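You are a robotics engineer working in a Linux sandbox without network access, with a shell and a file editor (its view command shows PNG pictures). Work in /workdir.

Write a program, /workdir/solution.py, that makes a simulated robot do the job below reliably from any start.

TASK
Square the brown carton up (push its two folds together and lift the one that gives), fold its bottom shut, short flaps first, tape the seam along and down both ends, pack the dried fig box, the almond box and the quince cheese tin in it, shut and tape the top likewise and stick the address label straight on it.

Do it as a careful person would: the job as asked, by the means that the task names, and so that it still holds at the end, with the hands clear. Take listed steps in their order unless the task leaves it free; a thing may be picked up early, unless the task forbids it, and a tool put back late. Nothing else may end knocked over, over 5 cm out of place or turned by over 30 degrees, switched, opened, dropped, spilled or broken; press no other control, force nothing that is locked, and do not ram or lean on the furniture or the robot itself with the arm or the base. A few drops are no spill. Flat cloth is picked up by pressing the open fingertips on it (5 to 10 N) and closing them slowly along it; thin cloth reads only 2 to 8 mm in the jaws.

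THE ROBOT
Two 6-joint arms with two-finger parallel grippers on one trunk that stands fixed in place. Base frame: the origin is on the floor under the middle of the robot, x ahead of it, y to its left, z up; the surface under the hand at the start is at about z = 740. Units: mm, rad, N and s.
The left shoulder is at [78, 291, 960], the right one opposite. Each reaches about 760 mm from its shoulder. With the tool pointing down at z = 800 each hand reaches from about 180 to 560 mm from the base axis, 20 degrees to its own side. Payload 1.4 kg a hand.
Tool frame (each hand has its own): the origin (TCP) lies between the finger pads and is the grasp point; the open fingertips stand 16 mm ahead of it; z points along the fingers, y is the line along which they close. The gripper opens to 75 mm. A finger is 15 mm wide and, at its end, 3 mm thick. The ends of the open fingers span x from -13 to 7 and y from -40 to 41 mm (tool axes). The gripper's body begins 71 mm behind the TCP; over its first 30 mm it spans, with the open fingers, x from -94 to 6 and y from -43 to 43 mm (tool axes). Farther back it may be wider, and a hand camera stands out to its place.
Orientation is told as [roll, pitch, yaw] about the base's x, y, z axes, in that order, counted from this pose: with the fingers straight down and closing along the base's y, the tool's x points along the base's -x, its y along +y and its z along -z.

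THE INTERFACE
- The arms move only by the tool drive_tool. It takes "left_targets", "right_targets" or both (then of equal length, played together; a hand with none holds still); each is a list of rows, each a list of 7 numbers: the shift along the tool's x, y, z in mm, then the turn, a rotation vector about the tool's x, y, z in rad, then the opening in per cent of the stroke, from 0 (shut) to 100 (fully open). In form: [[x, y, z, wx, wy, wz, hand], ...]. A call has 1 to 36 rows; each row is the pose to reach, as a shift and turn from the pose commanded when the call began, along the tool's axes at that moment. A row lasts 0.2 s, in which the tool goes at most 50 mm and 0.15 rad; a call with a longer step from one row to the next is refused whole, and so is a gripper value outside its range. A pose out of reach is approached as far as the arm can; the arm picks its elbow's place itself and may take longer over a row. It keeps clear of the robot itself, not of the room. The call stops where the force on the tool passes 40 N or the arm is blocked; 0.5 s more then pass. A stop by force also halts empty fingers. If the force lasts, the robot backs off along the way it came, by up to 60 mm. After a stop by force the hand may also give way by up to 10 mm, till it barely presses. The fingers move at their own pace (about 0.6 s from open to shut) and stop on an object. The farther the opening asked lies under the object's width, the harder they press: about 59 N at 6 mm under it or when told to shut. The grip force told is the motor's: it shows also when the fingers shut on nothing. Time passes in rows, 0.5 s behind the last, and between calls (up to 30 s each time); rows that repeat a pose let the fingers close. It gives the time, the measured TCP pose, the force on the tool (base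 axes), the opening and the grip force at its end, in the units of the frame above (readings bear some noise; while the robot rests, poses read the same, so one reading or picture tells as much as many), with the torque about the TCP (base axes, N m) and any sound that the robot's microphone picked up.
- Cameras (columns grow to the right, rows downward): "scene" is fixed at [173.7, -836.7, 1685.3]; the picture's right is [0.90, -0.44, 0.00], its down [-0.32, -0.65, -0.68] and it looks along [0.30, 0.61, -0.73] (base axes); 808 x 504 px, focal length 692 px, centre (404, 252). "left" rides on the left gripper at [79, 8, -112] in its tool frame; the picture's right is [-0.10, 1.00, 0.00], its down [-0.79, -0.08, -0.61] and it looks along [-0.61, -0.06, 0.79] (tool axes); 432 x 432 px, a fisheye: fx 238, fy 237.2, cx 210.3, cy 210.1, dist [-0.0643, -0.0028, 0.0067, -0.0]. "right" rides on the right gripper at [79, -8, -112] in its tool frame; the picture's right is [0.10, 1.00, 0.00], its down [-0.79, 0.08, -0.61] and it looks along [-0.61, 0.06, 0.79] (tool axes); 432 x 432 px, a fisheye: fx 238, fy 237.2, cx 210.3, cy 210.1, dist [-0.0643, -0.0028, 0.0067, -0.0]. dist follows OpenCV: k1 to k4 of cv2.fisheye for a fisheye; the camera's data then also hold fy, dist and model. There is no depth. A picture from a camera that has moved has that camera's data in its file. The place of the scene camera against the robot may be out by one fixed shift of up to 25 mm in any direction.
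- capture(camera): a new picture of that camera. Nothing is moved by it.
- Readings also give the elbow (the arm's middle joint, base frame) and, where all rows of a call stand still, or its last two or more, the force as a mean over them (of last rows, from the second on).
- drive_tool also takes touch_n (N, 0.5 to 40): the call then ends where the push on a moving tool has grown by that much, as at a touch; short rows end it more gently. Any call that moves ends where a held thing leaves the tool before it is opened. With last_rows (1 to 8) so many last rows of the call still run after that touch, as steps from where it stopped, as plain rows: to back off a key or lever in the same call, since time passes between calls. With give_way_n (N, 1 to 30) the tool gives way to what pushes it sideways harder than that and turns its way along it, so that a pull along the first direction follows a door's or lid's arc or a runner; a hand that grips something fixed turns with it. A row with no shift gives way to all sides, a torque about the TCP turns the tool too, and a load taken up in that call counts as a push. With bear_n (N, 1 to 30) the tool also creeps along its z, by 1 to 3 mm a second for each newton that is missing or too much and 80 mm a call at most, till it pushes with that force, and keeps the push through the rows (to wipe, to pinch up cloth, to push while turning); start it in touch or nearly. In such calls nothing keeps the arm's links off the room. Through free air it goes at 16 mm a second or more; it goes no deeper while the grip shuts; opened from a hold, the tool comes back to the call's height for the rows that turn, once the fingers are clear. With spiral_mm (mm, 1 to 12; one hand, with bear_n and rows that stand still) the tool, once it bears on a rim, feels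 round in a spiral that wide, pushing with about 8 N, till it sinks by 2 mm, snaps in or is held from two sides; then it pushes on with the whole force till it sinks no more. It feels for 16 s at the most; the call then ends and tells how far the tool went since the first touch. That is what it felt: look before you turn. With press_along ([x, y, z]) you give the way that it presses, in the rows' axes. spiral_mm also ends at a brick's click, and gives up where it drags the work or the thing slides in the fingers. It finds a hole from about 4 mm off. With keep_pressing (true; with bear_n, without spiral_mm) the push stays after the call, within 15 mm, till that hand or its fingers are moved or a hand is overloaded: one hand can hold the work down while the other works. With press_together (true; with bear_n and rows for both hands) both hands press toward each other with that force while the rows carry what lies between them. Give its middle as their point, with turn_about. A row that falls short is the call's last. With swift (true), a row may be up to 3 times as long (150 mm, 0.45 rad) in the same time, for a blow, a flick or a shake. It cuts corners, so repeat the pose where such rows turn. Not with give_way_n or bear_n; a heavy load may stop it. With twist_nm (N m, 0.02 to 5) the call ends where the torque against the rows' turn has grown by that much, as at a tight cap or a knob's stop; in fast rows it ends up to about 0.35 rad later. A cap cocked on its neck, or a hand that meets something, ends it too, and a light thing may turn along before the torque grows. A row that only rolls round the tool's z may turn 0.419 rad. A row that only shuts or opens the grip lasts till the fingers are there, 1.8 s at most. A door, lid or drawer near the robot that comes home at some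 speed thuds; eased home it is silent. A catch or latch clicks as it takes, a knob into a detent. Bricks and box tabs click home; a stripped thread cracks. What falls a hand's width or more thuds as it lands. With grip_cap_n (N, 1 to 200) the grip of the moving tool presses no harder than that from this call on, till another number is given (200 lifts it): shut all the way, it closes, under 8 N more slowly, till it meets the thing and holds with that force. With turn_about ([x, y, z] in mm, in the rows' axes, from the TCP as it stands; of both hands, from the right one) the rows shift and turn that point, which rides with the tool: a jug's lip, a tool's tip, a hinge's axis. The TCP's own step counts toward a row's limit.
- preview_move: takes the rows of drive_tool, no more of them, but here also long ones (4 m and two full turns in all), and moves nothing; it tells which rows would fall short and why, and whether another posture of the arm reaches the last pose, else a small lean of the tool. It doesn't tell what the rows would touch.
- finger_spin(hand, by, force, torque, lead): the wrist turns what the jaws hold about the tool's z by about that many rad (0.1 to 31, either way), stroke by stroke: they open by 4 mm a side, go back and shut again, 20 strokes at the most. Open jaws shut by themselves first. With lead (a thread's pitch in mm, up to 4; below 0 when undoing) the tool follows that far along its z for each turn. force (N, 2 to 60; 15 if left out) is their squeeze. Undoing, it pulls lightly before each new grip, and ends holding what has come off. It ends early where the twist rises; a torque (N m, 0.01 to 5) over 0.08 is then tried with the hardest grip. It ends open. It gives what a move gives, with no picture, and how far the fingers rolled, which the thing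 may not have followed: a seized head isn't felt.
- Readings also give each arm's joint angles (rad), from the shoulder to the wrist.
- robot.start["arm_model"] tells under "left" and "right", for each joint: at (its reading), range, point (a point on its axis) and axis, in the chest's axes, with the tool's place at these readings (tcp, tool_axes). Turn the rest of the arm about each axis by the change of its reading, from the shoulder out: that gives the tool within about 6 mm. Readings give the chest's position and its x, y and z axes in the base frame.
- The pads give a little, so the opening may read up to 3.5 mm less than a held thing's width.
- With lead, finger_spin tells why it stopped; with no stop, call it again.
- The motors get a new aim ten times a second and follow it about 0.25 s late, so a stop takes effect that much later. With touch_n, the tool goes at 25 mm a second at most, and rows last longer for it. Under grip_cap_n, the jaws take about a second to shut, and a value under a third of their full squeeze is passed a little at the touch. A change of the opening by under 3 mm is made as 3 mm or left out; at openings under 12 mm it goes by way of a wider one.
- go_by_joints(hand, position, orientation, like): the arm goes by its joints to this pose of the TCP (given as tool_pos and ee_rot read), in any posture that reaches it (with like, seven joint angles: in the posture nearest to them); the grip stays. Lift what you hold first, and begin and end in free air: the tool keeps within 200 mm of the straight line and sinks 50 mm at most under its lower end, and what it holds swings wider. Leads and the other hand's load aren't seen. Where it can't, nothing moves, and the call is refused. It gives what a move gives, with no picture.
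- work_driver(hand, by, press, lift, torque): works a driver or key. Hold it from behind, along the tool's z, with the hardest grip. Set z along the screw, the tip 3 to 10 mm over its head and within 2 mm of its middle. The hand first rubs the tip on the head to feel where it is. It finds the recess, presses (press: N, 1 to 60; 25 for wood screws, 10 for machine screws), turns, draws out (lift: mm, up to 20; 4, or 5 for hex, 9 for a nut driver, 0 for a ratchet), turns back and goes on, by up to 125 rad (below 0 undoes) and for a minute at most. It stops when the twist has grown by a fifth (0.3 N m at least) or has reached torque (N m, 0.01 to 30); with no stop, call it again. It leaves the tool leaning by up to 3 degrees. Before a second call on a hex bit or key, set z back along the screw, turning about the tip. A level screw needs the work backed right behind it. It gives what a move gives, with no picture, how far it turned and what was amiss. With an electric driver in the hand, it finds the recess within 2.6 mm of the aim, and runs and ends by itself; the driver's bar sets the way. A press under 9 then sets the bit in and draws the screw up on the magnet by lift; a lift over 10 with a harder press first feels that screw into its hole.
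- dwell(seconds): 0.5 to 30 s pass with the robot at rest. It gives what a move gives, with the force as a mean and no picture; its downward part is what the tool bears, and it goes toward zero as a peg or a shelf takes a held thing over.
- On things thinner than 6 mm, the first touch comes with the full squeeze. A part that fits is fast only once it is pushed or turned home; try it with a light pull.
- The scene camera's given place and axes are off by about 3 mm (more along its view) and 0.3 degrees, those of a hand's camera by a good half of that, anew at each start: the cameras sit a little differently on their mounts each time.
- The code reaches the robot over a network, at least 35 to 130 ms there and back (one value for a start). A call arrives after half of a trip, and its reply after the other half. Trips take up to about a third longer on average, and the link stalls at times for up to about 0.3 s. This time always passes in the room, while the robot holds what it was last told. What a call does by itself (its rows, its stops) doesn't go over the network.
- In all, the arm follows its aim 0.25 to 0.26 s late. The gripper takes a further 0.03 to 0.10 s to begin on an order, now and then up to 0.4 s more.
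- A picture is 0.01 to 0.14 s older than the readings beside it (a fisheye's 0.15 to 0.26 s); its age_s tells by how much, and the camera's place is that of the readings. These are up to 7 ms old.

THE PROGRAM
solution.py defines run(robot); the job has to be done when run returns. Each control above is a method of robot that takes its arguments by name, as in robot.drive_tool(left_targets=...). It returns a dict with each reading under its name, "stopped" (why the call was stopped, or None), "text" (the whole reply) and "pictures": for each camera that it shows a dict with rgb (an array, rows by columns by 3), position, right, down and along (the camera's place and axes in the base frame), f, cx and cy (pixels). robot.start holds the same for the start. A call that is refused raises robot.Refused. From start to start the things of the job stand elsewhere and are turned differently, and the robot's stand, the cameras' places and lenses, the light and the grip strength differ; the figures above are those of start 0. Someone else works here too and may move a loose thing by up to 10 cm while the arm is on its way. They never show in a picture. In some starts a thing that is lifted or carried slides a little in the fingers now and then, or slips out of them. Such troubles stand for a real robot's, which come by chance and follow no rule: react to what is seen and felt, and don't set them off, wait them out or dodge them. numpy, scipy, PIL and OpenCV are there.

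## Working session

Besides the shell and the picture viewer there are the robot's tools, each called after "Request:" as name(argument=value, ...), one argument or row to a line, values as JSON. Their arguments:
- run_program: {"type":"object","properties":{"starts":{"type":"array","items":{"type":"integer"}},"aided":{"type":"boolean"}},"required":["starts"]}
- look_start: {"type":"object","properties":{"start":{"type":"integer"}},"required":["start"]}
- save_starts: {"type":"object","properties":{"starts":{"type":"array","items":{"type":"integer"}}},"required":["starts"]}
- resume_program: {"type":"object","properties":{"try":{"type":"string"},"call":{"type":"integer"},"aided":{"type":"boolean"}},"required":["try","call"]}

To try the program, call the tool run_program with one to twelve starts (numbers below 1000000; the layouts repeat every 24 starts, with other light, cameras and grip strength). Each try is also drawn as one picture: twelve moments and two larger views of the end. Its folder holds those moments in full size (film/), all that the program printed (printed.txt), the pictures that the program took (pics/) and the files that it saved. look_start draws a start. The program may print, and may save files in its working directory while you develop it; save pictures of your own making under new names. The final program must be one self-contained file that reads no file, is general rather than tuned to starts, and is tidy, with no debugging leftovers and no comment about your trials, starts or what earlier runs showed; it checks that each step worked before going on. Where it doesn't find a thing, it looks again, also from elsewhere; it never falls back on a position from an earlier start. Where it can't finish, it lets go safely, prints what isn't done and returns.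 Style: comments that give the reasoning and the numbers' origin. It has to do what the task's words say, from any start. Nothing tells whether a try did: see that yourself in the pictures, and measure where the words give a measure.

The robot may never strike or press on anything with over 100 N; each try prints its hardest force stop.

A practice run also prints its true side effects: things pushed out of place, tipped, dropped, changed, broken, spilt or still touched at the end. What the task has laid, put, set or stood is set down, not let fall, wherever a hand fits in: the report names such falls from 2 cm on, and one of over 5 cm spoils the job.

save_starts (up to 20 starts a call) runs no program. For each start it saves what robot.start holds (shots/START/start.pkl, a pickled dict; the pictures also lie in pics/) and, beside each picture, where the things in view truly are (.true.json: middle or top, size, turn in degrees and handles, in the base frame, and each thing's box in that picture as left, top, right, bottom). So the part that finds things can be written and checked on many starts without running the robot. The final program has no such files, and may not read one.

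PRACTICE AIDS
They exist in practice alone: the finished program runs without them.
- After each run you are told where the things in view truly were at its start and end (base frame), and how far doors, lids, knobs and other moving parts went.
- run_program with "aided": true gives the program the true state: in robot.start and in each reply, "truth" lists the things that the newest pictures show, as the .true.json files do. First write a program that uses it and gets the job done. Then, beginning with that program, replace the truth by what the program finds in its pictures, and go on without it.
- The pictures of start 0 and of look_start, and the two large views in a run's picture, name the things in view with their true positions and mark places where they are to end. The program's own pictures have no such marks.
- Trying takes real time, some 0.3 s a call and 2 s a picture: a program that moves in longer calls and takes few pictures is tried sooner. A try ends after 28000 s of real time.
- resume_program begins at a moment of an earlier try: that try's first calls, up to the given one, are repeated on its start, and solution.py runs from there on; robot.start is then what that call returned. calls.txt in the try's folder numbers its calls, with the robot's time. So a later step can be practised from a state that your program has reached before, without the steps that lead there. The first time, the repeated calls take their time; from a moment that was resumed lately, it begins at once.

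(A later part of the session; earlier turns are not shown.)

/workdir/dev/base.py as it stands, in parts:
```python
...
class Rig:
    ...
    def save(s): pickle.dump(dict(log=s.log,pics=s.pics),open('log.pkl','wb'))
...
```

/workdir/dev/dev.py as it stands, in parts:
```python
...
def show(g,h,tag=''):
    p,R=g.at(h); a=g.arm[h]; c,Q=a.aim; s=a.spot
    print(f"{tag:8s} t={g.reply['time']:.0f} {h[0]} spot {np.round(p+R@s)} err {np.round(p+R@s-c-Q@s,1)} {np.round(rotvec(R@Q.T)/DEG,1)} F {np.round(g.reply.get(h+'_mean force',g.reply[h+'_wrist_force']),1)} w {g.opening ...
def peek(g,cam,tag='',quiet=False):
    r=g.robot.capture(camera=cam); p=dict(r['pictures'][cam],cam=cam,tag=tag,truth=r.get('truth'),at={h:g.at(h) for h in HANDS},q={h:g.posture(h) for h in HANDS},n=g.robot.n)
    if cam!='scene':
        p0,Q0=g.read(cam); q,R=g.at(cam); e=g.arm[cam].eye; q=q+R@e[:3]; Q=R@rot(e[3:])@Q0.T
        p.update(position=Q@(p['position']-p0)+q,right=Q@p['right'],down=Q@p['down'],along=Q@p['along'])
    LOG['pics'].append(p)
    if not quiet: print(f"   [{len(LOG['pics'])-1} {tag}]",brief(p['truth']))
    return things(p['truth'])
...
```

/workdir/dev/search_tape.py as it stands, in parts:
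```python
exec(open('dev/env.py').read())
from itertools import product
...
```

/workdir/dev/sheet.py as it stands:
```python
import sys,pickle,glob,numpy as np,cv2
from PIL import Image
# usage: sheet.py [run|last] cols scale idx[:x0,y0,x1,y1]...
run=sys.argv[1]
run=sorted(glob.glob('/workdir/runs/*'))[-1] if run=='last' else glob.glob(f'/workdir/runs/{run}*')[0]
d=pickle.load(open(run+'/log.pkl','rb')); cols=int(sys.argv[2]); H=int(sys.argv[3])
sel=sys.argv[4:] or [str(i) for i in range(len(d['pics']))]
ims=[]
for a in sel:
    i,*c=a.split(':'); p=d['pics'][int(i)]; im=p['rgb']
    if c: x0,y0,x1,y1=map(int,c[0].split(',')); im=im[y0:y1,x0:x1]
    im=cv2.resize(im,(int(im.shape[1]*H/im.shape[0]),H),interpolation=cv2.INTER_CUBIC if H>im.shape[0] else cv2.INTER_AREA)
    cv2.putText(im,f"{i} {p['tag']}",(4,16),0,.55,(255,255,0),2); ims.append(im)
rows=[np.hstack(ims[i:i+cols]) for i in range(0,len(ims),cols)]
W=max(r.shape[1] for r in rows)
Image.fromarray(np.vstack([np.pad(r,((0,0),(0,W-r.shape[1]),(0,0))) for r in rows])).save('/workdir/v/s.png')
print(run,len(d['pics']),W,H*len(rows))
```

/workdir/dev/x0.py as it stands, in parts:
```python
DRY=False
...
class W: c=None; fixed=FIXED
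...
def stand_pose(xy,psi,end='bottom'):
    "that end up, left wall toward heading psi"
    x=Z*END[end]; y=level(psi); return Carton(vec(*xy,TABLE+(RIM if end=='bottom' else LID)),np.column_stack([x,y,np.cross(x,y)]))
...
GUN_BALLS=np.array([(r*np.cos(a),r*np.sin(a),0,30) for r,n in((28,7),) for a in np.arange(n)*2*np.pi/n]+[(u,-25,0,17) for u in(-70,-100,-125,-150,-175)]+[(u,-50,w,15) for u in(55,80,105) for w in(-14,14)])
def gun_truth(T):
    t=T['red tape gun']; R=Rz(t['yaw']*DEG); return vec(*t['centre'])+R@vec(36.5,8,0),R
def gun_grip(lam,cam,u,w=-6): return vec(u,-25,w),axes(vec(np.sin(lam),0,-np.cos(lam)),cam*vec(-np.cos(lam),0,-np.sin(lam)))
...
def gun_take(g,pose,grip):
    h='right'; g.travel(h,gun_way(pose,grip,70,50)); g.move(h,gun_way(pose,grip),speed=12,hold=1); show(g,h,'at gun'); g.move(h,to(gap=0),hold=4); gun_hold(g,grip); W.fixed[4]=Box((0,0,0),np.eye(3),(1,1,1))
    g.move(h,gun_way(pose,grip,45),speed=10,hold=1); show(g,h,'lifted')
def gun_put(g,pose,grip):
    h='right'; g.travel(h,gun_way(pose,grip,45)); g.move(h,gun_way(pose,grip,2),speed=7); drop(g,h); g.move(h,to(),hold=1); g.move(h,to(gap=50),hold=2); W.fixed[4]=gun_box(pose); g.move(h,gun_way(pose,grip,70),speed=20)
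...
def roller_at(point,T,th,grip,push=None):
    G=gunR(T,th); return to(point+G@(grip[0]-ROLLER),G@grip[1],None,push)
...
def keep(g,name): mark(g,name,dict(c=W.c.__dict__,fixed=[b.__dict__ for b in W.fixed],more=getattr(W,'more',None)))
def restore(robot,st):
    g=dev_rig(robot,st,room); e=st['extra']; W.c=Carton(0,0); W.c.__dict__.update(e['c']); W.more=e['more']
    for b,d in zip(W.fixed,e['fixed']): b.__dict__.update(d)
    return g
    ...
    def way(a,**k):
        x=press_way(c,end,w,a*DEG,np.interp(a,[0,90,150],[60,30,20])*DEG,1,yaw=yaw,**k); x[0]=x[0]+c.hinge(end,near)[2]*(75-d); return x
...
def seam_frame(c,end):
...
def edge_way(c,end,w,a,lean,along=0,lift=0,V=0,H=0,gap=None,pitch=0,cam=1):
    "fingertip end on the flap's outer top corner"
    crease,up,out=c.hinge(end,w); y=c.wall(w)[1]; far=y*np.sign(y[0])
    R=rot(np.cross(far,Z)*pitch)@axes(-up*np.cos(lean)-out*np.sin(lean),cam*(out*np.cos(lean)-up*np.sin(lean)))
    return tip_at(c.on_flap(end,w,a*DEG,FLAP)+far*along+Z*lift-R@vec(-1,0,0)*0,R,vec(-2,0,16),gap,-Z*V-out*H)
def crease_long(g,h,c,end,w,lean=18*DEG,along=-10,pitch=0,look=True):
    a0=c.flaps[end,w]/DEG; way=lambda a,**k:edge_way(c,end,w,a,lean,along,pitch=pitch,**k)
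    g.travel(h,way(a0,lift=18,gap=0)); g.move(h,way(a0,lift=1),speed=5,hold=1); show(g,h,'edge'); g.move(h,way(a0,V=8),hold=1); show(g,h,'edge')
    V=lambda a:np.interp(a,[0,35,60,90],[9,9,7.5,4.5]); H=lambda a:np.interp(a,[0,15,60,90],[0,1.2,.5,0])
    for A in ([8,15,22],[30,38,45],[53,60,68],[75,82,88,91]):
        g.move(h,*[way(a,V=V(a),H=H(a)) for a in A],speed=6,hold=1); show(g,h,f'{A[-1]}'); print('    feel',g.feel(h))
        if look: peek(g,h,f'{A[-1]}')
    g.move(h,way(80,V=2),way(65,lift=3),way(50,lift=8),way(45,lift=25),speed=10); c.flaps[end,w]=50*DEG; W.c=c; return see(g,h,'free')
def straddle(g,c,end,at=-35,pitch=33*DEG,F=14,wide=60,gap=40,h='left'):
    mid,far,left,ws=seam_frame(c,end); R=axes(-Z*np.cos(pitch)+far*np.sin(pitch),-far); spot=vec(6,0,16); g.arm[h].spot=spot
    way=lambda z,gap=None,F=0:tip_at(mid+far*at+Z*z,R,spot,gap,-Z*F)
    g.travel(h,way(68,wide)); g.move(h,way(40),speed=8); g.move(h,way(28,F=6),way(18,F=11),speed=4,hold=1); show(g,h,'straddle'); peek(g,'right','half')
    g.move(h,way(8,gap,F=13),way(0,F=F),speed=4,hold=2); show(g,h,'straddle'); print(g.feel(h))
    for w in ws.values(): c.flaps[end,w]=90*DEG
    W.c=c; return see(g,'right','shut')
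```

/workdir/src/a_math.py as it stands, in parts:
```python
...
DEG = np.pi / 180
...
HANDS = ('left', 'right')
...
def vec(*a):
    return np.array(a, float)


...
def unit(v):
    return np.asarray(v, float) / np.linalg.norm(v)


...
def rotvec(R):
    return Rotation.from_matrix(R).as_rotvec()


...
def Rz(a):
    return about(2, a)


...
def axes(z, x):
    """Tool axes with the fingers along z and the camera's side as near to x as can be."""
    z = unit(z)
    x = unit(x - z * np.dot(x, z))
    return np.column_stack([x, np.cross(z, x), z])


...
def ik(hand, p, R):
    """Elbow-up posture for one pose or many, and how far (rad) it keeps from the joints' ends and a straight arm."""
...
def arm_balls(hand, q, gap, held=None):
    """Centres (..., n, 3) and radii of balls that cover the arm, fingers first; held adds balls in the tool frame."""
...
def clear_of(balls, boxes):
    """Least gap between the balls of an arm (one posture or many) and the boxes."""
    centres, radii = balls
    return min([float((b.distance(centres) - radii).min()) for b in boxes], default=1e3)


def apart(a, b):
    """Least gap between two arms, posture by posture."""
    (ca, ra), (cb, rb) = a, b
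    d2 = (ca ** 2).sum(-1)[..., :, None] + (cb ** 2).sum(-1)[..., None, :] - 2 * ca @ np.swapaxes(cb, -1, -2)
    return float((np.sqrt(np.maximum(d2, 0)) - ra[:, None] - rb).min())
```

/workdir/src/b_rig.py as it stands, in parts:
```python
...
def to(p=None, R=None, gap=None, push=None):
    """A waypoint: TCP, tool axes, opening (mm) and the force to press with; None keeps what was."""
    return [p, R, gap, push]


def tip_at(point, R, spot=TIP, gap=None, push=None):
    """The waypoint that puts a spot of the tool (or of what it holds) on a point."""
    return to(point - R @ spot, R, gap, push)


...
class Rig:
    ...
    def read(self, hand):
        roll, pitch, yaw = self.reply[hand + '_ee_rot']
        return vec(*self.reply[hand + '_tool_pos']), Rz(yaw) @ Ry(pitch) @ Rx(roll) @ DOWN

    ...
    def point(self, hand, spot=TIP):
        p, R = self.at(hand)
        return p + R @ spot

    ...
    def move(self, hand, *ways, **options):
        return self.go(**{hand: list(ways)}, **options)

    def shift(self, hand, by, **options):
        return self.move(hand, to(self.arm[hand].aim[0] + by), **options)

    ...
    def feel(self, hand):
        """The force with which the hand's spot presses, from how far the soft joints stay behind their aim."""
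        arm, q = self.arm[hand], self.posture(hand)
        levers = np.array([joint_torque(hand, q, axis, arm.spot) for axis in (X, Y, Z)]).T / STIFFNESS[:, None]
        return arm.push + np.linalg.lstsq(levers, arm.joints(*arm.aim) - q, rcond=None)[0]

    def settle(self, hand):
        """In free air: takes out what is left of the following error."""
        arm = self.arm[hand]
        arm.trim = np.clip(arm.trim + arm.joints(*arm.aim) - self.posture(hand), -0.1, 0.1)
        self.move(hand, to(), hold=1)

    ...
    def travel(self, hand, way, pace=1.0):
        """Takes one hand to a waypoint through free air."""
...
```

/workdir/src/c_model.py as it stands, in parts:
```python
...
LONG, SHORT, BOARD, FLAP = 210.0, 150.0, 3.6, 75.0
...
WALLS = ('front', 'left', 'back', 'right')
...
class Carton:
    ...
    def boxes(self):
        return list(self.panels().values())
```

```bash
cd /workdir && cat dev/env.py && cat > /tmp/s.py <<'E'
exec(open('dev/env.py').read())
from itertools import product
for xy in ((450,30),(420,0),(400,0)):
  c=stand_pose(xy,162*DEG); mid,far,left,ws=seam_frame(c,'bottom')
  for h in HANDS:
    print(xy,h)
    for lean,pitch in product((15,22,30),(0,10,20)):
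        r=[]
        for along in (0,-30,-60):
            W_=[edge_way(c,'bottom',ws[h],a,lean*DEG,along,lift=l,pitch=pitch*DEG) for a,l in ((0,18),(0,0),(30,0),(60,0),(90,0))]
            r.append(ik(h,np.array([w[0] for w in W_]),np.array([w[1] for w in W_]))[1].min())
        print('  ',lean,pitch,np.round(r,2),end=';')
        if pitch==20: print()
E
python3 /tmp/s.py
```

```text
import glob
for f in sorted(glob.glob('/workdir/src/[a-c]*.py'))+['/workdir/dev/dev.py','/workdir/dev/x0.py']: exec(open(f).read())
np.set_printoptions(suppress=True,precision=2,linewidth=200)
(450, 30) left
   15 0 [-0.48 -0.39 -0.16];   15 10 [-0.03  0.09  0.15];   15 20 [0.35 0.39 0.42];
   22 0 [-0.46 -0.32 -0.14];   22 10 [-0.01  0.1   0.16];   22 20 [0.35 0.4  0.43];
   30 0 [-0.43 -0.29 -0.14];   30 10 [-0.    0.09  0.15];   30 20 [0.35 0.39 0.42];
(450, 30) right
   15 0 [-0.38 -0.11  0.06];   15 10 [0.14 0.19 0.23];   15 20 [0.36 0.37 0.38];
   22 0 [0.12 0.2  0.25];   22 10 [0.34 0.37 0.4 ];   22 20 [0.53 0.54 0.54];
   30 0 [0.35 0.4  0.45];   30 10 [0.53 0.56 0.59];   30 20 [0.71 0.72 0.73];
(420, 0) left
   15 0 [-0.39 -0.21 -0.08];   15 10 [0.06 0.14 0.2 ];   15 20 [0.39 0.43 0.45];
   22 0 [-0.39 -0.16 -0.05];   22 10 [0.1  0.17 0.22];   22 20 [0.42 0.45 0.48];
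   30 0 [-0.39 -0.12 -0.02];   30 10 [0.13 0.2  0.24];   30 20 [0.44 0.47 0.49];
(420, 0) right
   15 0 [0.06 0.11 0.16];   15 10 [0.25 0.28 0.29];   15 20 [0.43 0.43 0.42];
   22 0 [0.22 0.27 0.31];   22 10 [0.4  0.42 0.44];   22 20 [0.57 0.57 0.56];
   30 0 [0.4  0.44 0.48];   30 10 [0.57 0.59 0.6 ];   30 20 [0.73 0.73 0.73];
(400, 0) left
   15 0 [-0.31 -0.12 -0.03];   15 10 [0.12 0.18 0.22];   15 20 [0.42 0.45 0.46];
   22 0 [-0.22 -0.08 -0.  ];   22 10 [0.15 0.21 0.25];   22 20 [0.45 0.48 0.49];
   30 0 [-0.16 -0.04  0.03];   30 10 [0.18 0.24 0.27];   30 20 [0.47 0.5  0.51];
(400, 0) right
   15 0 [0.11 0.15 0.18];   15 10 [0.28 0.29 0.3 ];   15 20 [0.43 0.43 0.41];
   22 0 [0.26 0.3  0.33];   22 10 [0.42 0.44 0.44];   22 20 [0.58 0.57 0.56];
   30 0 [0.43 0.46 0.49];   30 10 [0.58 0.6  0.6 ];   30 20 [0.73 0.73 0.72];
```

```bash
cd /workdir && cat > dev/x8.py <<'E'
def exp(robot,st):
    g=restore(robot,st); end='bottom'; c=W.c; mid,far,left,ws=seam_frame(c,end)
    c=crease_long(g,'left',c,end,ws['left'],lean=15*DEG,pitch=20*DEG); g.shift('left',vec(-50,150,0))
    c=crease_long(g,'right',c,end,ws['right'],lean=22*DEG,pitch=8*DEG); g.shift('right',vec(0,-150,0)); keep(g,'creased')
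    straddle(g,c,end); keep(g,'shut'); peek(g,'scene','shut')
E
dev/B dev/x8.py 035 shorts
```

```text
    feel [ 0.63 -0.68  2.88]
    feel [ 0.36 -0.69  2.79]
    feel [-0.15 -0.46  2.61]
    feel [-0.63 -0.18  2.49]
   !! t=21 apart 118 reach {'r': 0.06} obst {'r': 227}
    feel [0.84 0.94 0.97]
    feel [0.32 0.57 0.98]
    feel [-0.    0.43  2.26]
    feel [-0.31  0.18  1.87]
== mark creased call 18 t=40
[ 2.08 -2.38  3.53]
== mark shut call 22 t=49resume 035_start6 call 109
```

Request:
resume_program(
  try="035_start6",
  call=109,
  aided=true,
)

```text
start 6: the program ran to its end; ended at 278 s after 35 calls; force stops 0; side effects: parcel back bottom is still touched; parcel front bottom is still touched; picture: runs/039_start6/film.png
truly, at the start (base frame, mm): dried fig box middle [353.0, 113.0, 758.0], turned -84.0 degrees; brown carton inside top [440.0, -55.0, 818.0], turned -90.0 degrees; almond box middle [417.0, 288.0, 757.0], turned -80.0 degrees; quince cheese tin middle [385.0, -385.0, 762.0], turned -90.0 degrees; address label middle [595.0, 200.0, 815.0], turned -90.0 degrees; brown carton back bottom flap middle [396.0, -205.0, 751.0], turned to 0.0 degrees (shut 90.0, open 0.0); brown carton right bottom flap middle [400.0, -235.0, 744.0], turned to -0.0 degrees (shut 90.0, open 0.0); brown carton back wall middle [490.0, -205.0, 751.0], turned to 178.0 degrees (shut 90.0, open 0.0); brown carton front bottom flap middle [396.0, -55.0, 742.0], turned to 0.0 degrees (shut 90.0, open 0.0); brown carton right wall middle [490.0, -235.0, 744.0], turned to 2.0 degrees (shut 90.0, open 0.0); brown carton left bottom flap middle [400.0, -25.0, 748.0], turned to 0.0 degrees (shut 90.0, open 0.0); brown carton left wall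 middle [490.0, -25.0, 748.0], turned to 2.0 degrees (shut 90.0, open 0.0); brown carton back top flap middle [584.0, -205.0, 751.0], turned to 0.0 degrees (shut 90.0, open 0.0); brown carton right top flap middle [580.0, -235.0, 744.0], turned to -0.0 degrees (shut 90.0, open 0.0); label feeder middle [621.0, 200.0, 777.0], turned -90.0 degrees; brown carton front top flap middle [584.0, -55.0, 742.0], turned to 0.0 degrees (shut 90.0, open 0.0)
truly, at the end (base frame, mm): brown carton middle [413.0, -40.0, 871.0], turned -19.0 degrees; dried fig box middle [418.0, 396.0, 758.0], turned 10.0 degrees; brown carton inside top [437.0, 33.0, 921.0], turned -19.0 degrees; almond box middle [417.0, 288.0, 757.0], turned -80.0 degrees; quince cheese tin middle [385.0, -386.0, 762.0], turned -91.0 degrees; address label middle [595.0, 200.0, 815.0], turned -90.0 degrees; brown carton left bottom flap middle [375.0, 52.0, 923.0], turned to 90.0 degrees (shut 90.0, open 0.0); brown carton front bottom flap middle [425.0, -4.0, 927.0], turned to 90.3 degrees (shut 90.0, open 0.0); brown carton back bottom flap middle [456.0, 67.0, 927.0], turned to 89.8 degrees (shut 90.0, open 0.0); brown carton left wall middle [339.0, 66.0, 871.0], turned to 87.4 degrees (shut 90.0, open 0.0); brown carton back wall middle [468.0, 103.0, 871.0], turned to 92.6 degrees (shut 90.0, open 0.0); brown carton right bottom flap middle [506.0, 11.0, 921.0], turned to 93.5 degrees (shut 90.0, open 0.0); brown carton right wall middle [542.0, -3.0, 871.0], turned to 87.4 degrees (shut 90.0, open 0.0); brown carton left top flap middle [339.0, 66.0, 781.0], turned to 0.0 degrees (shut 90.0, open 0.0); brown carton front top flap middle [413.0, -40.0, 778.0], turned to 0.9 degrees (shut 90.0, open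 0.0); brown carton back top flap middle [468.0, 102.0, 778.0], turned to 1.2 degrees (shut 90.0, open 0.0)
truly, parts that move: brown carton back bottom flap turns from 90 (shut) to 0 (open) degrees: 0 at the start, -4 to 90.3 on the way, 89.8 at the end; brown carton right bottom flap turns from 90 (shut) to 0 (open) degrees: -0 at the start, -0 to 93.9 on the way, 93.5 at the end; brown carton back wall turns from 90 (shut) to 0 (open) degrees: 178 at the start, 92.6 to 178 on the way, 92.6 at the end; brown carton front bottom flap turns from 90 (shut) to 0 (open) degrees: 0 at the start, -0.3 to 90.3 on the way, 90.3 at the end; brown carton right wall turns from 90 (shut) to 0 (open) degrees: 2 at the start, 2 to 87.4 on the way, 87.4 at the end; brown carton left bottom flap turns from 90 (shut) to 0 (open) degrees: 0 at the start, 0 to 90.1 on the way, 90 at the end; brown carton left wall turns from 90 (shut) to 0 (open) degrees: 2 at the start, 2 to 87.4 on the way, 87.4 at the end; brown carton back top flap turns from 90 (shut) to 0 (open) degrees: 0 at the start, -2.7 to 3.5 on the way, 1.2 at the end
```

```bash
cd /workdir && dev/L 150 | tail -70
```

```text
edge     t=231 l spot [ 461.  113. 1002.] err [-0.7  0.3 -0.1] [-0.2 -0.1 -0.1] F [ 3.3 -2.7  2.6] w 0.0
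edge     t=233 l spot [ 460.  113. 1000.] err [-1.6  0.8 -1.7] [-0.   0.3 -0.2] F [-0.7 -0.3  5.6] w 0.0
22       t=235 l spot [452.  88. 997.] err [0.4 5.8 0.6] [ 1.  -0.1  0.7] F [-0.2  2.3 11.7] w 0.0
    feel [-0.24 -2.14 -9.53]
   [0 22] bB=13 fB=-0 lB=89 rB=94 bT=-3 fT=3 lT=0 rT=-0 rw=87 c=[437  29 871] x[-0.  0. -1.] y[-0.95  0.32  0.  ]
45       t=237 l spot [440.  55. 977.] err [-3.1 -2.8 -4.3] [ 0.3  0.8 -0.4] F [-0.7  0.   7.3] w 0.0
    feel [-0.28 -0.41 -7.27]
   [1 45] bB=48 fB=-0 lB=89 rB=94 bT=0 fT=0 lT=0 rT=-0 rw=87 c=[438  32 871] x[ 0. -0. -1.] y[-0.95  0.32 -0.  ]
68       t=240 l spot [434.  39. 946.] err [ -3.4  -2.2 -10.2] [ 0.1  1.3 -0.6] F [ 1.7 -1.1  4.8] w 0.0
    feel [-0.98  0.99 -3.41]
   [2 68] bB=75 fB=-0 lB=89 rB=94 bT=1 fT=-0 lT=0 rw=87 c=[438  34 871] x[-0.  0. -1.] y[-0.95  0.32  0.  ]
91       t=242 l spot [434.  37. 928.] err [-2.1  1.1  0.4] [0.6 0.3 0. ] F [ 0.9 -1.2  8.9] w 0.0
    feel [ 0.6  -0.7  -5.21]
   [3 91] bB=90 fB=-0 lB=90 rB=94 bT=1 fT=-0 lT=0 rw=87 c=[438  34 871] x[-0. -0. -1.] y[-0.95  0.32  0.  ]
   [4 free] bB=47 fB=-0 lB=90 rB=94 bT=1 fT=-0 lT=0 rT=-0 rw=87 c=[438  34 871] x[ 0. -0. -1.] y[-0.95  0.32 -0.  ]
edge     t=252 r spot [ 402.  -38. 1004.] err [-1.   1.2  1.8] [0.2 0.1 0.3] F [4.4 3.3 3.8] w 0.0
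edge     t=254 r spot [ 402.  -38. 1003.] err [-1.   0.4  1.8] [ 0.3 -0.2  0.4] F [ 2.2  1.7 11. ] w 0.0
22       t=256 r spot [ 410.  -14. 1001.] err [-2.7 -2.   3.9] [-0.3  0.  -0.1] F [-4.  -4.2  8.5] w 0.0
    feel [  1.07   1.74 -10.47]
   [5 22] bB=47 fB=16 lB=90 rB=94 bT=4 fT=-3 lT=0 rT=-0 rw=87 c=[439  37 871] x[-0. -0. -1.] y[-0.95  0.32 -0.  ]
45       t=258 r spot [421.  18. 975.] err [ 0.8  5.7 -6.1] [0.4 0.4 0.2] F [-4.7 -3.6  4.2] w 0.0
    feel [-0.29 -0.37 -6.39]
   [6 45] bB=47 fB=53 lB=90 rB=94 bT=-0 fT=1 lT=0 rT=-0 rw=87 c=[438  32 871] x[ 0. -0. -1.] y[-0.95  0.32 -0.  ]
68       t=260 r spot [425.  30. 948.] err [-1.4  1.6 -8.7] [-0.3  1.   0.2] F [1.1 1.1 5.2] w 0.0
    feel [-0.25 -0.4  -4.34]
   [7 68] bB=47 fB=78 lB=90 rB=94 bT=-0 fT=1 lT=0 rw=87 c=[438  32 871] x[-0.  0. -1.] y[-0.95  0.32  0.  ]
91       t=262 r spot [426.  34. 933.] err [-2.1 -0.8  5.9] [-0.   0.1 -0.1] F [2.4 1.7 9.8] w 0.0
    feel [ 1.09  0.81 -6.47]
   [8 91] bB=47 fB=90 lB=90 rB=94 bT=1 fT=0 lT=0 rw=87 c=[438  33 871] x[-0.  0. -1.] y[-0.95  0.32  0.  ]
   [9 free] bB=47 fB=48 lB=90 rB=94 bT=1 fT=0 lT=0 rT=-0 rw=87 c=[438  33 871] x[ 0. -0. -1.] y[-0.95  0.32 -0.  ]
== mark creased call 137 t=268
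straddle t=275 l spot [403.  47. 936.] err [ -5.8   3.8 -10.8] [1.5 1.6 0.1] F [ 1.2 -0.3  8.1] w 59.3
   [10 half] bB=77 fB=79 lB=90 rB=94 bT=1 fT=0 lT=0 rw=87 c=[438  33 871] x[ 0.  0. -1.] y[-0.95  0.32 -0.  ]
straddle t=278 l spot [401.  48. 924.] err [-7.6  4.9 -4.6] [1.4 1.6 0.2] F [-1.2  1.1 17.4] w 39.9
[  1.07  -0.8  -13.99]
   [11 shut] bB=90 fB=90 lB=90 rB=94 bT=1 fT=1 lT=0 rw=87 c=[437  33 871] x[-0. -0. -1.] y[-0.95  0.32  0.  ]
== mark shut call 143 t=278
   [12 shut] bB=90 fB=90 lB=90 rB=94 bT=1 fT=1 lT=0 rw=87 c=[437  33 871] x[-0. -0. -1.] y[-0.95  0.32  0.  ]
```

```bash
cd /workdir
cat >> dev/x0.py <<'E'

def get_gun(g):
    h='right'; pose=(vec(514,-466,769)+Rz(10*DEG)@vec(36.5,8,0),Rz(10*DEG)); g1=gun_grip(10*DEG,1,-105)
    gun_take(g,pose,g1)
    R=Rz(62*DEG); pose2=(vec(450,-510,769)-R@vec(-105,-25,0),R); gun_put(g,pose2,g1)
    T=peek(g,h,'put',True)
    if 'red tape gun' in T: pose2=gun_truth(T)
    g2=gun_grip(8*DEG,-1,-80); gun_take(g,pose2,g2); return g2
def tape_way(c,end,s,th,grip,F=0,off=0):
    "roller s mm along the wrap from the far edge's start (negative: down the far wall); each corner counts 20 mm"
    mid,far,left,ws=seam_frame(c,end); T=-far; a=LONG/2+BOARD; r=12.5+off
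    if s<0: P,n=mid-T*a+Z*s,-T
    elif s<20: t=s/20*np.pi/2; P,n=mid-T*a,-T*np.cos(t)+Z*np.sin(t)
    elif s<20+2*a: P,n=mid+T*(s-20-a),Z
    elif s<40+2*a: t=(s-20-2*a)/20*np.pi/2; P,n=mid+T*a,Z*np.cos(t)+T*np.sin(t)
    else: P,n=mid+T*a-Z*(s-40-2*a),T
    return roller_at(P+n*r,T,th*DEG,grip,-n*F)
def tapeinfo(T):
    for k,v in T.items():
        if 'tape' in k: print('     ',{a:b for a,b in v.items() if a not in('box','size','name')},k)
E
cat > dev/x8.py <<'E'
def exp(robot,st):
    g=restore(robot,st); end='bottom'; c=W.c; mid,far,left,ws=seam_frame(c,end); h='right'
    g2=get_gun(g); W.more=g2; way=lambda s,th,**k:tape_way(c,end,s,th,g2,**k)
    g.travel(h,way(-50,30,off=25)); g.settle(h); show(g,h,'ready'); tapeinfo(peek(g,'scene','ready')); keep(g,'gun')
    g.move(h,way(-50,30),speed=4,hold=1); show(g,h,'touch'); g.move(h,way(-50,30,F=4),hold=3); show(g,h,'press'); print(g.feel(h)); tapeinfo(peek(g,'scene','wall'))
    g.move(h,way(-25,30,F=4),way(0,30,F=4),speed=4,hold=1); show(g,h,'up'); print(g.feel(h)); tapeinfo(peek(g,'scene','up'))
    g.move(h,way(7,30,F=5),way(14,30,F=7),way(20,30,F=10),way(45,25,F=12),speed=4,hold=1); show(g,h,'top'); print(g.feel(h)); tapeinfo(peek(g,'scene','top')); peek(g,'left','top')
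    keep(g,'ontop')
E
dev/B dev/x8.py 039 shut
```

```text
   !! t=3 apart 364 reach {'r': 0.6} obst {'r': -32}
   !! t=5 apart 365 reach {'r': 0.77} obst {'r': -30}
   !! t=11 apart 367 reach {'r': 0.5} obst {'r': 9}
   !! t=16 apart 367 reach {'r': 0.41} obst {'r': -31}
   !! t=24 apart 388 reach {'r': 0.45} obst {'r': -34}
   !! t=26 apart 390 reach {'r': 0.59} obst {'r': -34}
   !! t=28 apart 387 reach {'r': 0.49} obst {'r': 9}
Traceback (most recent call last):
  File "/workdir/dev/fake.py", line 34, in <module>
    spy=ns['Spy'](Fake()); ns['exp'](spy,pickle.loads(ns['ST']) if ns['ST'] else None)
                           ~~~~~~~~~^^^^^^^^^^^^^^^^^^^^^^^^^^^^^^^^^^^^^^^^^^^^^^^^^^
  File "<string>", line 853, in exp
  File "<string>", line 481, in travel
GiveUp: the right arm cannot reach [ 699.  -50. 1022.]resume 039_start6 call 143
```

```bash
cd /workdir && cat > /tmp/s.py <<'E'
exec(open('dev/env.py').read())
g2=gun_grip(8*DEG,-1,-80); f=lambda p:(p-g2[0])@g2[1]; held=np.c_[f(GUN_BALLS[:,:3]),GUN_BALLS[:,3]]
c=stand_pose((437,33),161*DEG)
for w in WALLS: c.flaps['bottom',w]=90*DEG
mid,far,left,ws=seam_frame(c,'bottom'); R=axes(-Z*np.cos(33*DEG)+far*np.sin(33*DEG),-far); L=tip_at(mid-35*far,R,vec(6,0,16)); BL=arm_balls('left',ik('left',L[0],L[1])[0],40)
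ths=range(-90,31,10); print('    ',*[f'{t:13d}' for t in ths])
for s in (-50,0,20,45,130,237,257,307):
    o=''
    for th in ths:
        w=tape_way(c,'bottom',s,th,g2); q,m=ik('right',w[0],w[1]); B=arm_balls('right',q,22,held); B0=arm_balls('right',q,22,held[:12])
        o+=f' {m:5.2f}{clear_of(B0,c.boxes()):4.0f}{apart(B,BL):4.0f}'
    print(f'{s:4d}',o)
E
python3 /tmp/s.py
```

```text
               -90           -80           -70           -60           -50           -40           -30           -20           -10             0            10            20            30
 -50  -0.10 -28  -7  0.13 -27  -7  0.37 -13 -15  0.60  -1 -19  0.79   8 -40  0.81  14 -25  0.71  18  -1  0.62  24  37  0.53  31  80  0.46  38 113  0.39  46 141  0.20  54 152 -0.36  52 144
   0   0.12  -7 -10  0.37  23 -22  0.61  37 -30  0.78  49 -38  0.90  58 -34  0.81  64 -31  0.71  67  11  0.62  71  51  0.53  74  93  0.46  77 115  0.30  79 124 -0.30  76 130 -0.52  58 119
  20   0.17   6 -22  0.43  35 -29  0.65  50 -30  0.78  61 -41  0.93  70 -40  0.83  76 -34  0.74  80   8  0.64  81  46  0.55  81  83  0.47  82  99  0.35  82 108 -0.26  80 117 -0.46  59 109
  45   0.15  13 -36  0.42  35 -39  0.62  50 -35  0.74  61 -43  0.88  70 -41  0.89  76 -35  0.78  80 -13  0.68  78  26  0.59  75  61  0.50  71  75  0.43  67  85  0.29  62  94 -0.25  57 100
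 130   0.13  18 -32  0.41  36 -37  0.55  50 -54  0.65  61 -52  0.77  70 -48  0.89  76 -49  0.99  80 -39  0.86  78 -34  0.74  71 -20  0.63  62  -1  0.53  50  12  0.45  36  18  0.39  20  17
 237   0.18  76 -40  0.43  78 -37  0.59  80 -41  0.66  82 -27  0.74  82 -26  0.82  82 -31  0.91  81 -45  0.99  78 -58  1.00  71 -51  0.85  62 -48  0.73  50 -51  0.62  36 -35  0.53  19 -27
 257   0.13  81 -25  0.37  81 -39  0.59  81 -36  0.64  79 -42  0.71  76 -30  0.78  73 -31  0.86  69 -32  0.93  65 -48  1.00  59 -57  0.89  49 -50  0.76  37 -51  0.65  24 -43  0.55   6 -23
 307  -0.08  63   0  0.13  55 -21  0.35  47 -38  0.54  39 -37  0.58  32 -36  0.64  25 -35  0.70  19 -33  0.77  15 -35  0.84   9 -40  0.89  -1 -41  0.76 -12 -38  0.65 -26 -25  0.55 -26 -10
```

```bash
cd /workdir && sed -i 's/,30,off=25/,0,off=25/; s/way(\(-\?[0-9]*\),30/way(\1,0/g; s/way(45,25/way(45,0/' dev/x8.py && dev/B dev/x8.py 039 shut | grep -v "obst {'r': [-9]"
```

```text
== mark gun call 17 t=38
[ 0.07  0.36 -0.83]
[ 0.29 -0.04  0.2 ]
[ 2.74  1.35 -0.98]
== mark ontop call 21 t=49resume 039_start6 call 143
```

Request:
resume_program(
  try="039_start6",
  call=143,
  aided=true,
)

```text
start 6: the program ran to its end; ended at 330 s after 27 calls; force stops 0; side effects: parcel back bottom is still touched; parcel front bottom is still touched; parcel gun is still touched; picture: runs/040_start6/film.png
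truly, at the start (base frame, mm): dried fig box middle [353.0, 113.0, 758.0], turned -84.0 degrees; brown carton inside top [440.0, -55.0, 818.0], turned -90.0 degrees; almond box middle [417.0, 288.0, 757.0], turned -80.0 degrees; quince cheese tin middle [385.0, -385.0, 762.0], turned -90.0 degrees; address label middle [595.0, 200.0, 815.0], turned -90.0 degrees; brown carton back bottom flap middle [396.0, -205.0, 751.0], turned to 0.0 degrees (shut 90.0, open 0.0); brown carton right bottom flap middle [400.0, -235.0, 744.0], turned to -0.0 degrees (shut 90.0, open 0.0); brown carton back wall middle [490.0, -205.0, 751.0], turned to 178.0 degrees (shut 90.0, open 0.0); brown carton front bottom flap middle [396.0, -55.0, 742.0], turned to 0.0 degrees (shut 90.0, open 0.0); brown carton right wall middle [490.0, -235.0, 744.0], turned to 2.0 degrees (shut 90.0, open 0.0); brown carton left bottom flap middle [400.0, -25.0, 748.0], turned to 0.0 degrees (shut 90.0, open 0.0); brown carton left wall middle [490.0, -25.0, 748.0], turned to 2.0 degrees (shut 90.0, open 0.0); brown carton back top flap middle [584.0, -205.0, 751.0], turned to 0.0 degrees (shut 90.0, open 0.0); brown carton right top flap middle [580.0, -235.0, 744.0], turned to -0.0 degrees (shut 90.0, open 0.0); label feeder middle [621.0, 200.0, 777.0], turned -90.0 degrees; brown carton front top flap middle [584.0, -55.0, 742.0], turned to 0.0 degrees (shut 90.0, open 0.0)
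truly, at the end (base frame, mm): brown carton middle [413.0, -41.0, 871.0], turned -19.0 degrees; dried fig box middle [418.0, 396.0, 758.0], turned 10.0 degrees; brown carton inside top [437.0, 32.0, 921.0], turned -19.0 degrees; almond box middle [417.0, 288.0, 757.0], turned -80.0 degrees; quince cheese tin middle [385.0, -386.0, 762.0], turned -91.0 degrees; address label middle [595.0, 200.0, 815.0], turned -90.0 degrees; brown carton left bottom flap middle [375.0, 51.0, 923.0], turned to 90.0 degrees (shut 90.0, open 0.0); brown carton front bottom flap middle [425.0, -5.0, 927.0], turned to 90.3 degrees (shut 90.0, open 0.0); brown carton back bottom flap middle [456.0, 66.0, 927.0], turned to 89.9 degrees (shut 90.0, open 0.0); red tape gun middle [594.0, -47.0, 1000.0], turned -111.0 degrees; brown carton left wall middle [339.0, 65.0, 871.0], turned to 87.4 degrees (shut 90.0, open 0.0); brown carton back wall middle [468.0, 102.0, 871.0], turned to 92.6 degrees (shut 90.0, open 0.0); brown carton right bottom flap middle [506.0, 10.0, 921.0], turned to 93.4 degrees (shut 90.0, open 0.0); brown carton right wall middle [542.0, -4.0, 871.0], turned to 87.4 degrees (shut 90.0, open 0.0); brown carton left top flap middle [339.0, 65.0, 781.0], turned to 0.0 degrees (shut 90.0, open 0.0); brown carton front top flap middle [413.0, -40.0, 778.0], turned to 1.5 degrees (shut 90.0, open 0.0)
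truly, parts that move: brown carton back bottom flap turns from 90 (shut) to 0 (open) degrees: 0 at the start, -4 to 90.3 on the way, 89.9 at the end; brown carton right bottom flap turns from 90 (shut) to 0 (open) degrees: -0 at the start, -0 to 93.9 on the way, 93.4 at the end; brown carton back wall turns from 90 (shut) to 0 (open) degrees: 178 at the start, 92.6 to 178 on the way, 92.6 at the end; brown carton front bottom flap turns from 90 (shut) to 0 (open) degrees: 0 at the start, -0.3 to 90.3 on the way, 90.3 at the end; brown carton right wall turns from 90 (shut) to 0 (open) degrees: 2 at the start, 2 to 87.4 on the way, 87.4 at the end; brown carton left bottom flap turns from 90 (shut) to 0 (open) degrees: 0 at the start, 0 to 90.1 on the way, 90 at the end; brown carton left wall turns from 90 (shut) to 0 (open) degrees: 2 at the start, 2 to 87.4 on the way, 87.4 at the end; brown carton back top flap turns from 90 (shut) to 0 (open) degrees: 0 at the start, 0 to 0 on the way, 0 at the end
```

```bash
cd /workdir && dev/L 170 | tail -70; python3 dev/sheet.py last 2 420 2:280,100,680,400 3:280,100,680,400 4:280,100,680,400 5
```

```text
at gun   t=283 r spot [ 451. -495.  748.] err [-1.9 -1.4  0.1] [-0.1 -0.  -0.6] F [-0.6 -0.6  0.9] w 50.0
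lifted   t=287 r spot [ 667. -498.  814.] err [ 2.3 -4.7  0. ] [-0.3 -0.5 -0.4] F [ 4.9 -1.9 -6. ] w 21.8
at gun   t=306 r spot [ 458. -482.  747.] err [-1.9 -0.9 -0.2] [ 0.1  0.4 -0.2] F [ 0.4 -0.3  2.3] w 49.8
lifted   t=310 r spot [ 581. -336.  812.] err [ 1.8 -1.5 -1.6] [ 0.3 -0.1 -0.5] F [-0.8  0.2 -6. ] w 21.8
ready    t=318 r spot [582. -14. 880.] err [3.1 1.7 1.2] [ 0.2 -0.8  0.5] F [-7.2 -1.3 -5.4] w 21.8
   [1 ready] bB=90 fB=90 lB=90 rB=93 fT=1 lT=0 rT=-0 rw=87 c=[437  32 871] x[ 0. -0. -1.] y[-0.95  0.32 -0.  ]
      {'centre': [625.0, -34.0, 1016.0], 'yaw': 7.0, 'tilt': 90, 'foot_top_z': [862.0, 1170.0], 'handles': [[609.0, -29.0, 1109.0]]} red tape gun
== mark gun call 162 t=318
touch    t=321 r spot [556. -10. 871.] err [ 0.8 -2.4 -7.5] [-0.4  0.9 -0.1] F [ 7.8  1.3 -2.7] w 21.8
press    t=322 r spot [550.  -8. 870.] err [-4.7 -1.1 -8.1] [-0.3  1.6  0.2] F [10.8 -0.4 -2.8] w 21.8
[-3.53  0.99  1.02]
   [2 wall] bB=90 fB=90 lB=90 rB=93 fT=1 lT=0 rT=-0 rw=87 c=[437  32 871] x[ 0.  0. -1.] y[-0.95  0.32 -0.  ]
      {'centre': [604.0, -31.0, 1005.0], 'yaw': -162.0, 'tilt': 89, 'foot_top_z': [850.0, 1161.0], 'handles': [[590.0, -24.0, 1099.0]]} red tape gun
   >> #166 t=326 heard : rip
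up       t=326 r spot [551.  -8. 921.] err [-4.  -1.  -7.7] [-0.4  1.7 -0.1] F [-3.1 -2.2 -7.2] w 21.8
[-3.44  1.41  1.09]
   [3 up] bB=90 fB=90 lB=90 rB=93 fT=1 lT=0 rT=-0 rw=87 c=[437  32 871] x[ 0. -0. -1.] y[-0.95  0.32 -0.  ]
      {'centre': [604.0, -31.0, 1055.0], 'yaw': -160.0, 'tilt': 89, 'foot_top_z': [899.0, 1210.0], 'handles': [[590.0, -24.0, 1149.0]]} red tape gun
   >> #168 t=330 heard : rip
top      t=330 r spot [540. -37. 864.] err [ 20.4 -41.6 -76.7] [-7.5  2.6 -5.5] F [ 7.6 -1.3 -4.8] w 21.8
[-3.54  0.54  0.91]
   [4 top] bB=90 fB=90 lB=90 rB=93 fT=2 lT=0 rT=-0 rw=87 c=[437  32 871] x[-0. -0. -1.] y[-0.95  0.32  0.  ]
      {'centre': [594.0, -47.0, 1000.0], 'yaw': -111.0, 'tilt': 82, 'foot_top_z': [844.0, 1157.0], 'handles': [[583.0, -27.0, 1093.0]]} red tape gun
   [5 top] bB=90 fB=90 lB=90 rB=93 fT=2 lT=0 rw=87 c=[437  32 871] x[ 0.  0. -1.] y[-0.95  0.32  0.  ]
== mark ontop call 170 t=330
/workdir/runs/040_start6 6 1120 840
```

View /workdir/v/s.png

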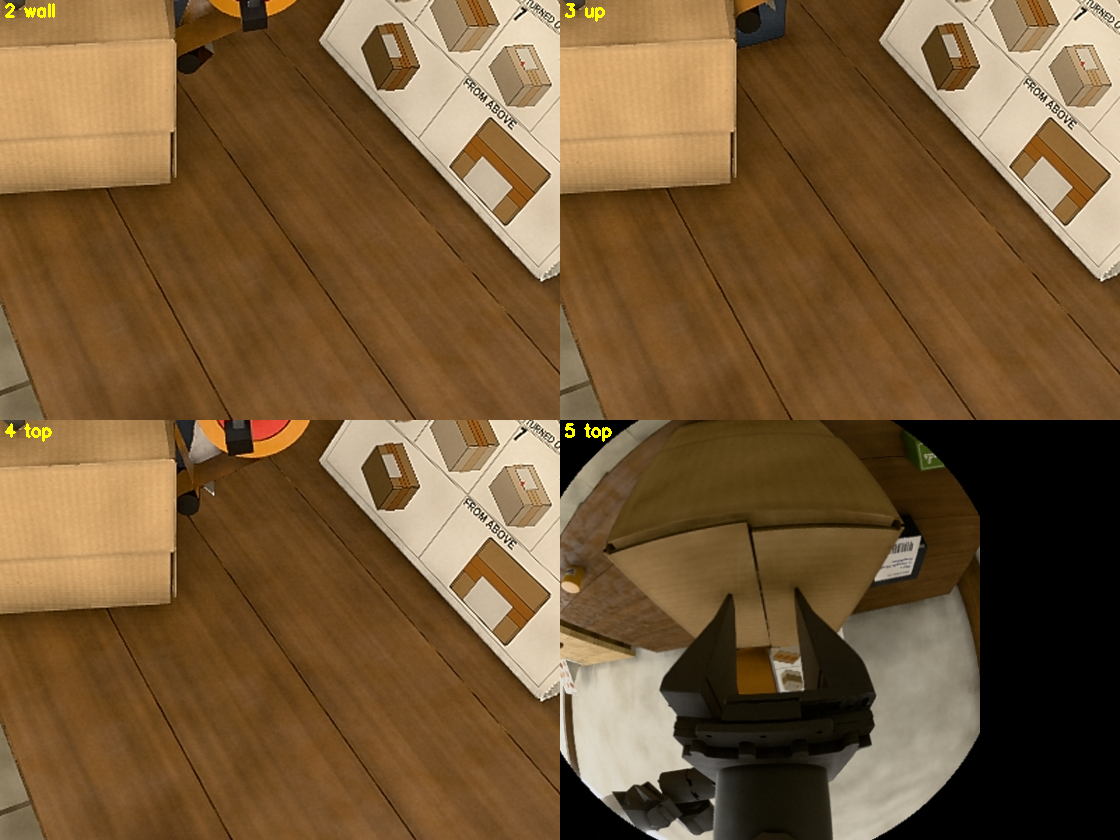

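```bash
cd /workdir && python3 dev/sheet.py last 2 420 3:300,0,620,240 4:300,0,620,240 && python3 - <<'E'
from PIL import Image
a=Image.open('/workdir/v/s.png'); f=Image.open('/workdir/runs/040_start6/film.png').crop((0,600,1280,1000))
o=Image.new('RGB',(1280,a.height+400)); o.paste(a,(0,0)); o.paste(f,(0,a.height)); o.save('/workdir/v/s.png')
E
```

```text
/workdir/runs/040_start6 6 1120 420
```

View /workdir/v/s.png

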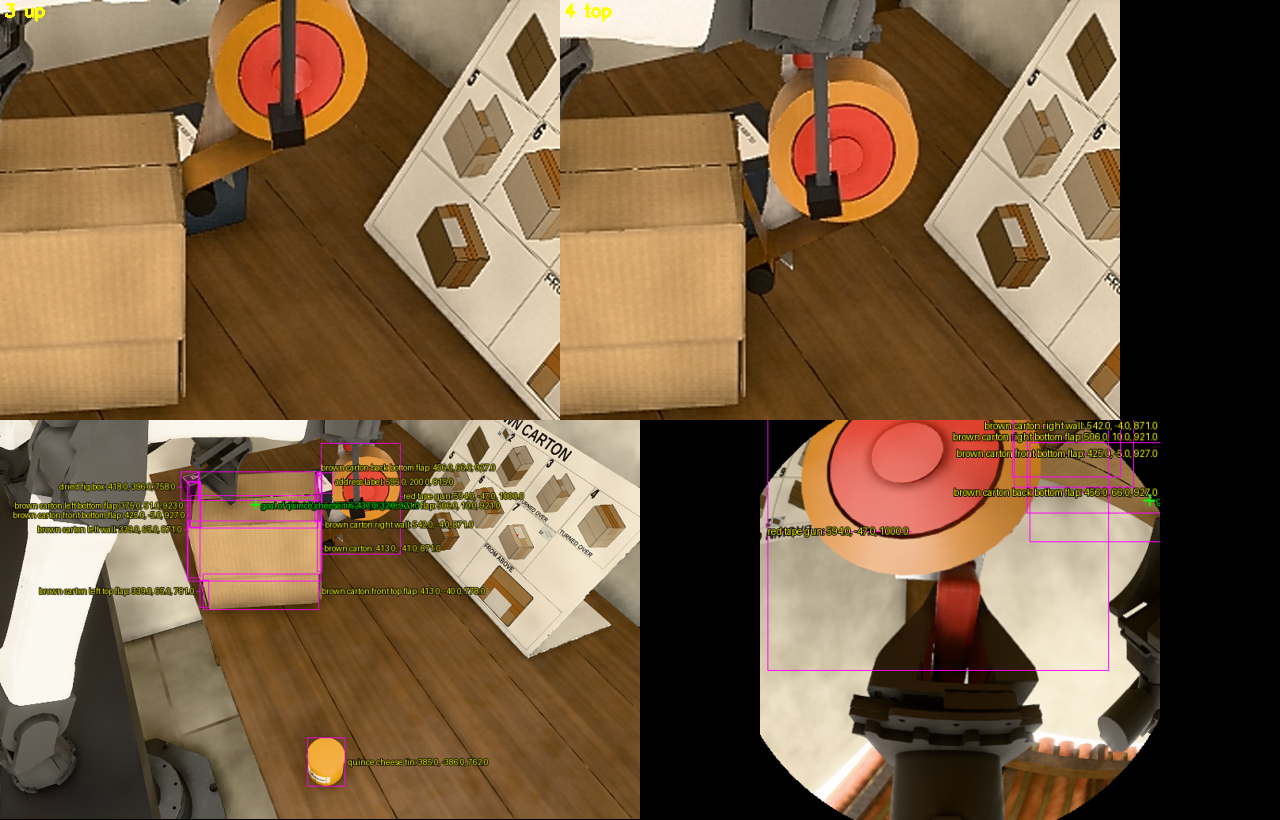

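```bash
cd /workdir
cat >> dev/x0.py <<'E'

def tape(g,c,end,g2,down=50):
    h='right'; mid,far,left,ws=seam_frame(c,end); T=-far; a=LONG/2+BOARD; S=np.array([T,left,Z]); r=12.5
    fix=np.zeros(3)
    def at(): return S@(g.point(h,g.arm[h].spot)-mid)
    def go(*pts,free=(1,1,1),tag='',speed=5):
        "pts: (t,z,th,Ft,Fz); feedback on the free axes"
        nonlocal fix
        ok=g.move(h,*[roller_at(mid+S.T@(vec(t,0,z)+fix),T,th*DEG,g2,T*Ft+Z*Fz) for t,z,th,Ft,Fz in pts],speed=speed,turn=.06,hold=1)
        t,z=pts[-1][:2]; e=at()-vec(t,0,z); R=g.at(h)[1]@g.arm[h].aim[1].T
        print(f'{tag:6s} t={g.reply["time"]:.0f} at {np.round(at(),1)} err {np.round(e,1)} rot {np.round(S@rotvec(R)/DEG,1)} feel {np.round(S@g.feel(h),1)} fix {np.round(fix)}')
        fix=fix-.8*e*free; return ok
    go((-a-r,-down,0,0,0),free=(0,1,1),tag='touch',speed=4); go((-a-r,-down,0,4,0),free=(0,1,1),tag='press')
    go((-a-r,-down/2,0,4,.7),free=(0,1,1),tag='up'); go((-a-r,-4,0,4,.7),free=(0,1,1),tag='up')
    for k in range(8):
        go((-a-r+3*k,2+3*k,0,4,.7),free=(0,1,0),tag='edge')
        if at()[0]>-a-2: break
    peek(g,'scene','edge',True); t=at()[0]; fix[2]=0; fix[0]=0
    go((t+5,r,0,1,-6),free=(1,1,0),tag='top')
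    go((-a+40,r,0,1,-7),free=(1,1,0),tag='top'); go((-a+75,r,-5,1,-7),free=(1,1,0),tag='top'); peek(g,'scene','top')
    g.move('left',to(push=0*Z),to(g.arm['left'].aim[0]+35*Z),speed=10); peek(g,'left','let go'); g.move('left',to(g.arm['left'].aim[0]+150*left+40*Z),speed=25)
    for t,th in ((0,-15),(35,-28),(70,-42),(a-14,-52)): go((t,r,th,1,-7),free=(1,1,0),tag='top')
    peek(g,'scene','top'); W.fix=fix; return go,at
def rehold(g,c,end,at=35,F=12):
    mid,far,left,ws=seam_frame(c,end); d=unit(left-.3*far); R=axes(-Z*np.cos(25*DEG)-d*np.sin(25*DEG),d); spot=vec(6,0,16); h='left'; g.arm[h].spot=spot
    P=mid+far*at+left*10; g.travel(h,tip_at(P+Z*25,R,spot,40)); g.move(h,tip_at(P,R,spot),speed=6); g.move(h,to(push=-F*Z),hold=1); show(g,h,'rehold'); peek(g,h,'rehold')
E
cat > dev/x8.py <<'E'
def exp(robot,st):
    g=restore(robot,st); end='bottom'; c=W.c; h='right'; g2=W.more; a=LONG/2+BOARD; r=12.5
    go,at=tape(g,c,end,g2)
    rehold(g,c,end); keep(g,'near')
    for k in range(8):
        go((a-4+4*k,r,-55,1,-3),free=(0,1,0),tag='edge')
        if at()[2]<-2 or (DRY and k==3): break
    z=min(at()[2],-5); go((a+r,z,-55,-3.5,-.7),free=(0,1,1),tag='wall'); go((a+r,-30,-55,-3.5,-.7),free=(0,1,1),tag='wall'); go((a+r,-50,-55,-3.5,-.7),free=(0,1,1),tag='wall')
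    peek(g,'scene','wall'); keep(g,'down')
    for th in (-42,-32,-22):
        go((a+r,-50,th,-3.5,0),free=(0,1,1),tag='cut'); peek(g,'scene','cut',True)
    go((a+r,-50,-22,0,0),(a+r+40,-50,-22,0,0),tag='away'); peek(g,'scene','away'); keep(g,'taped')
E
sed -i "s/if at()\[0\]>-a-2: break/if at()[0]>-a-2 or (DRY and k==2): break/" dev/x0.py; dev/B dev/x8.py 040 gun | grep -v "^[a-z]* *t="
```

```text
== mark near call 17 t=43
== mark down call 24 t=55
== mark taped call 28 t=66resume 040_start6 call 162
```

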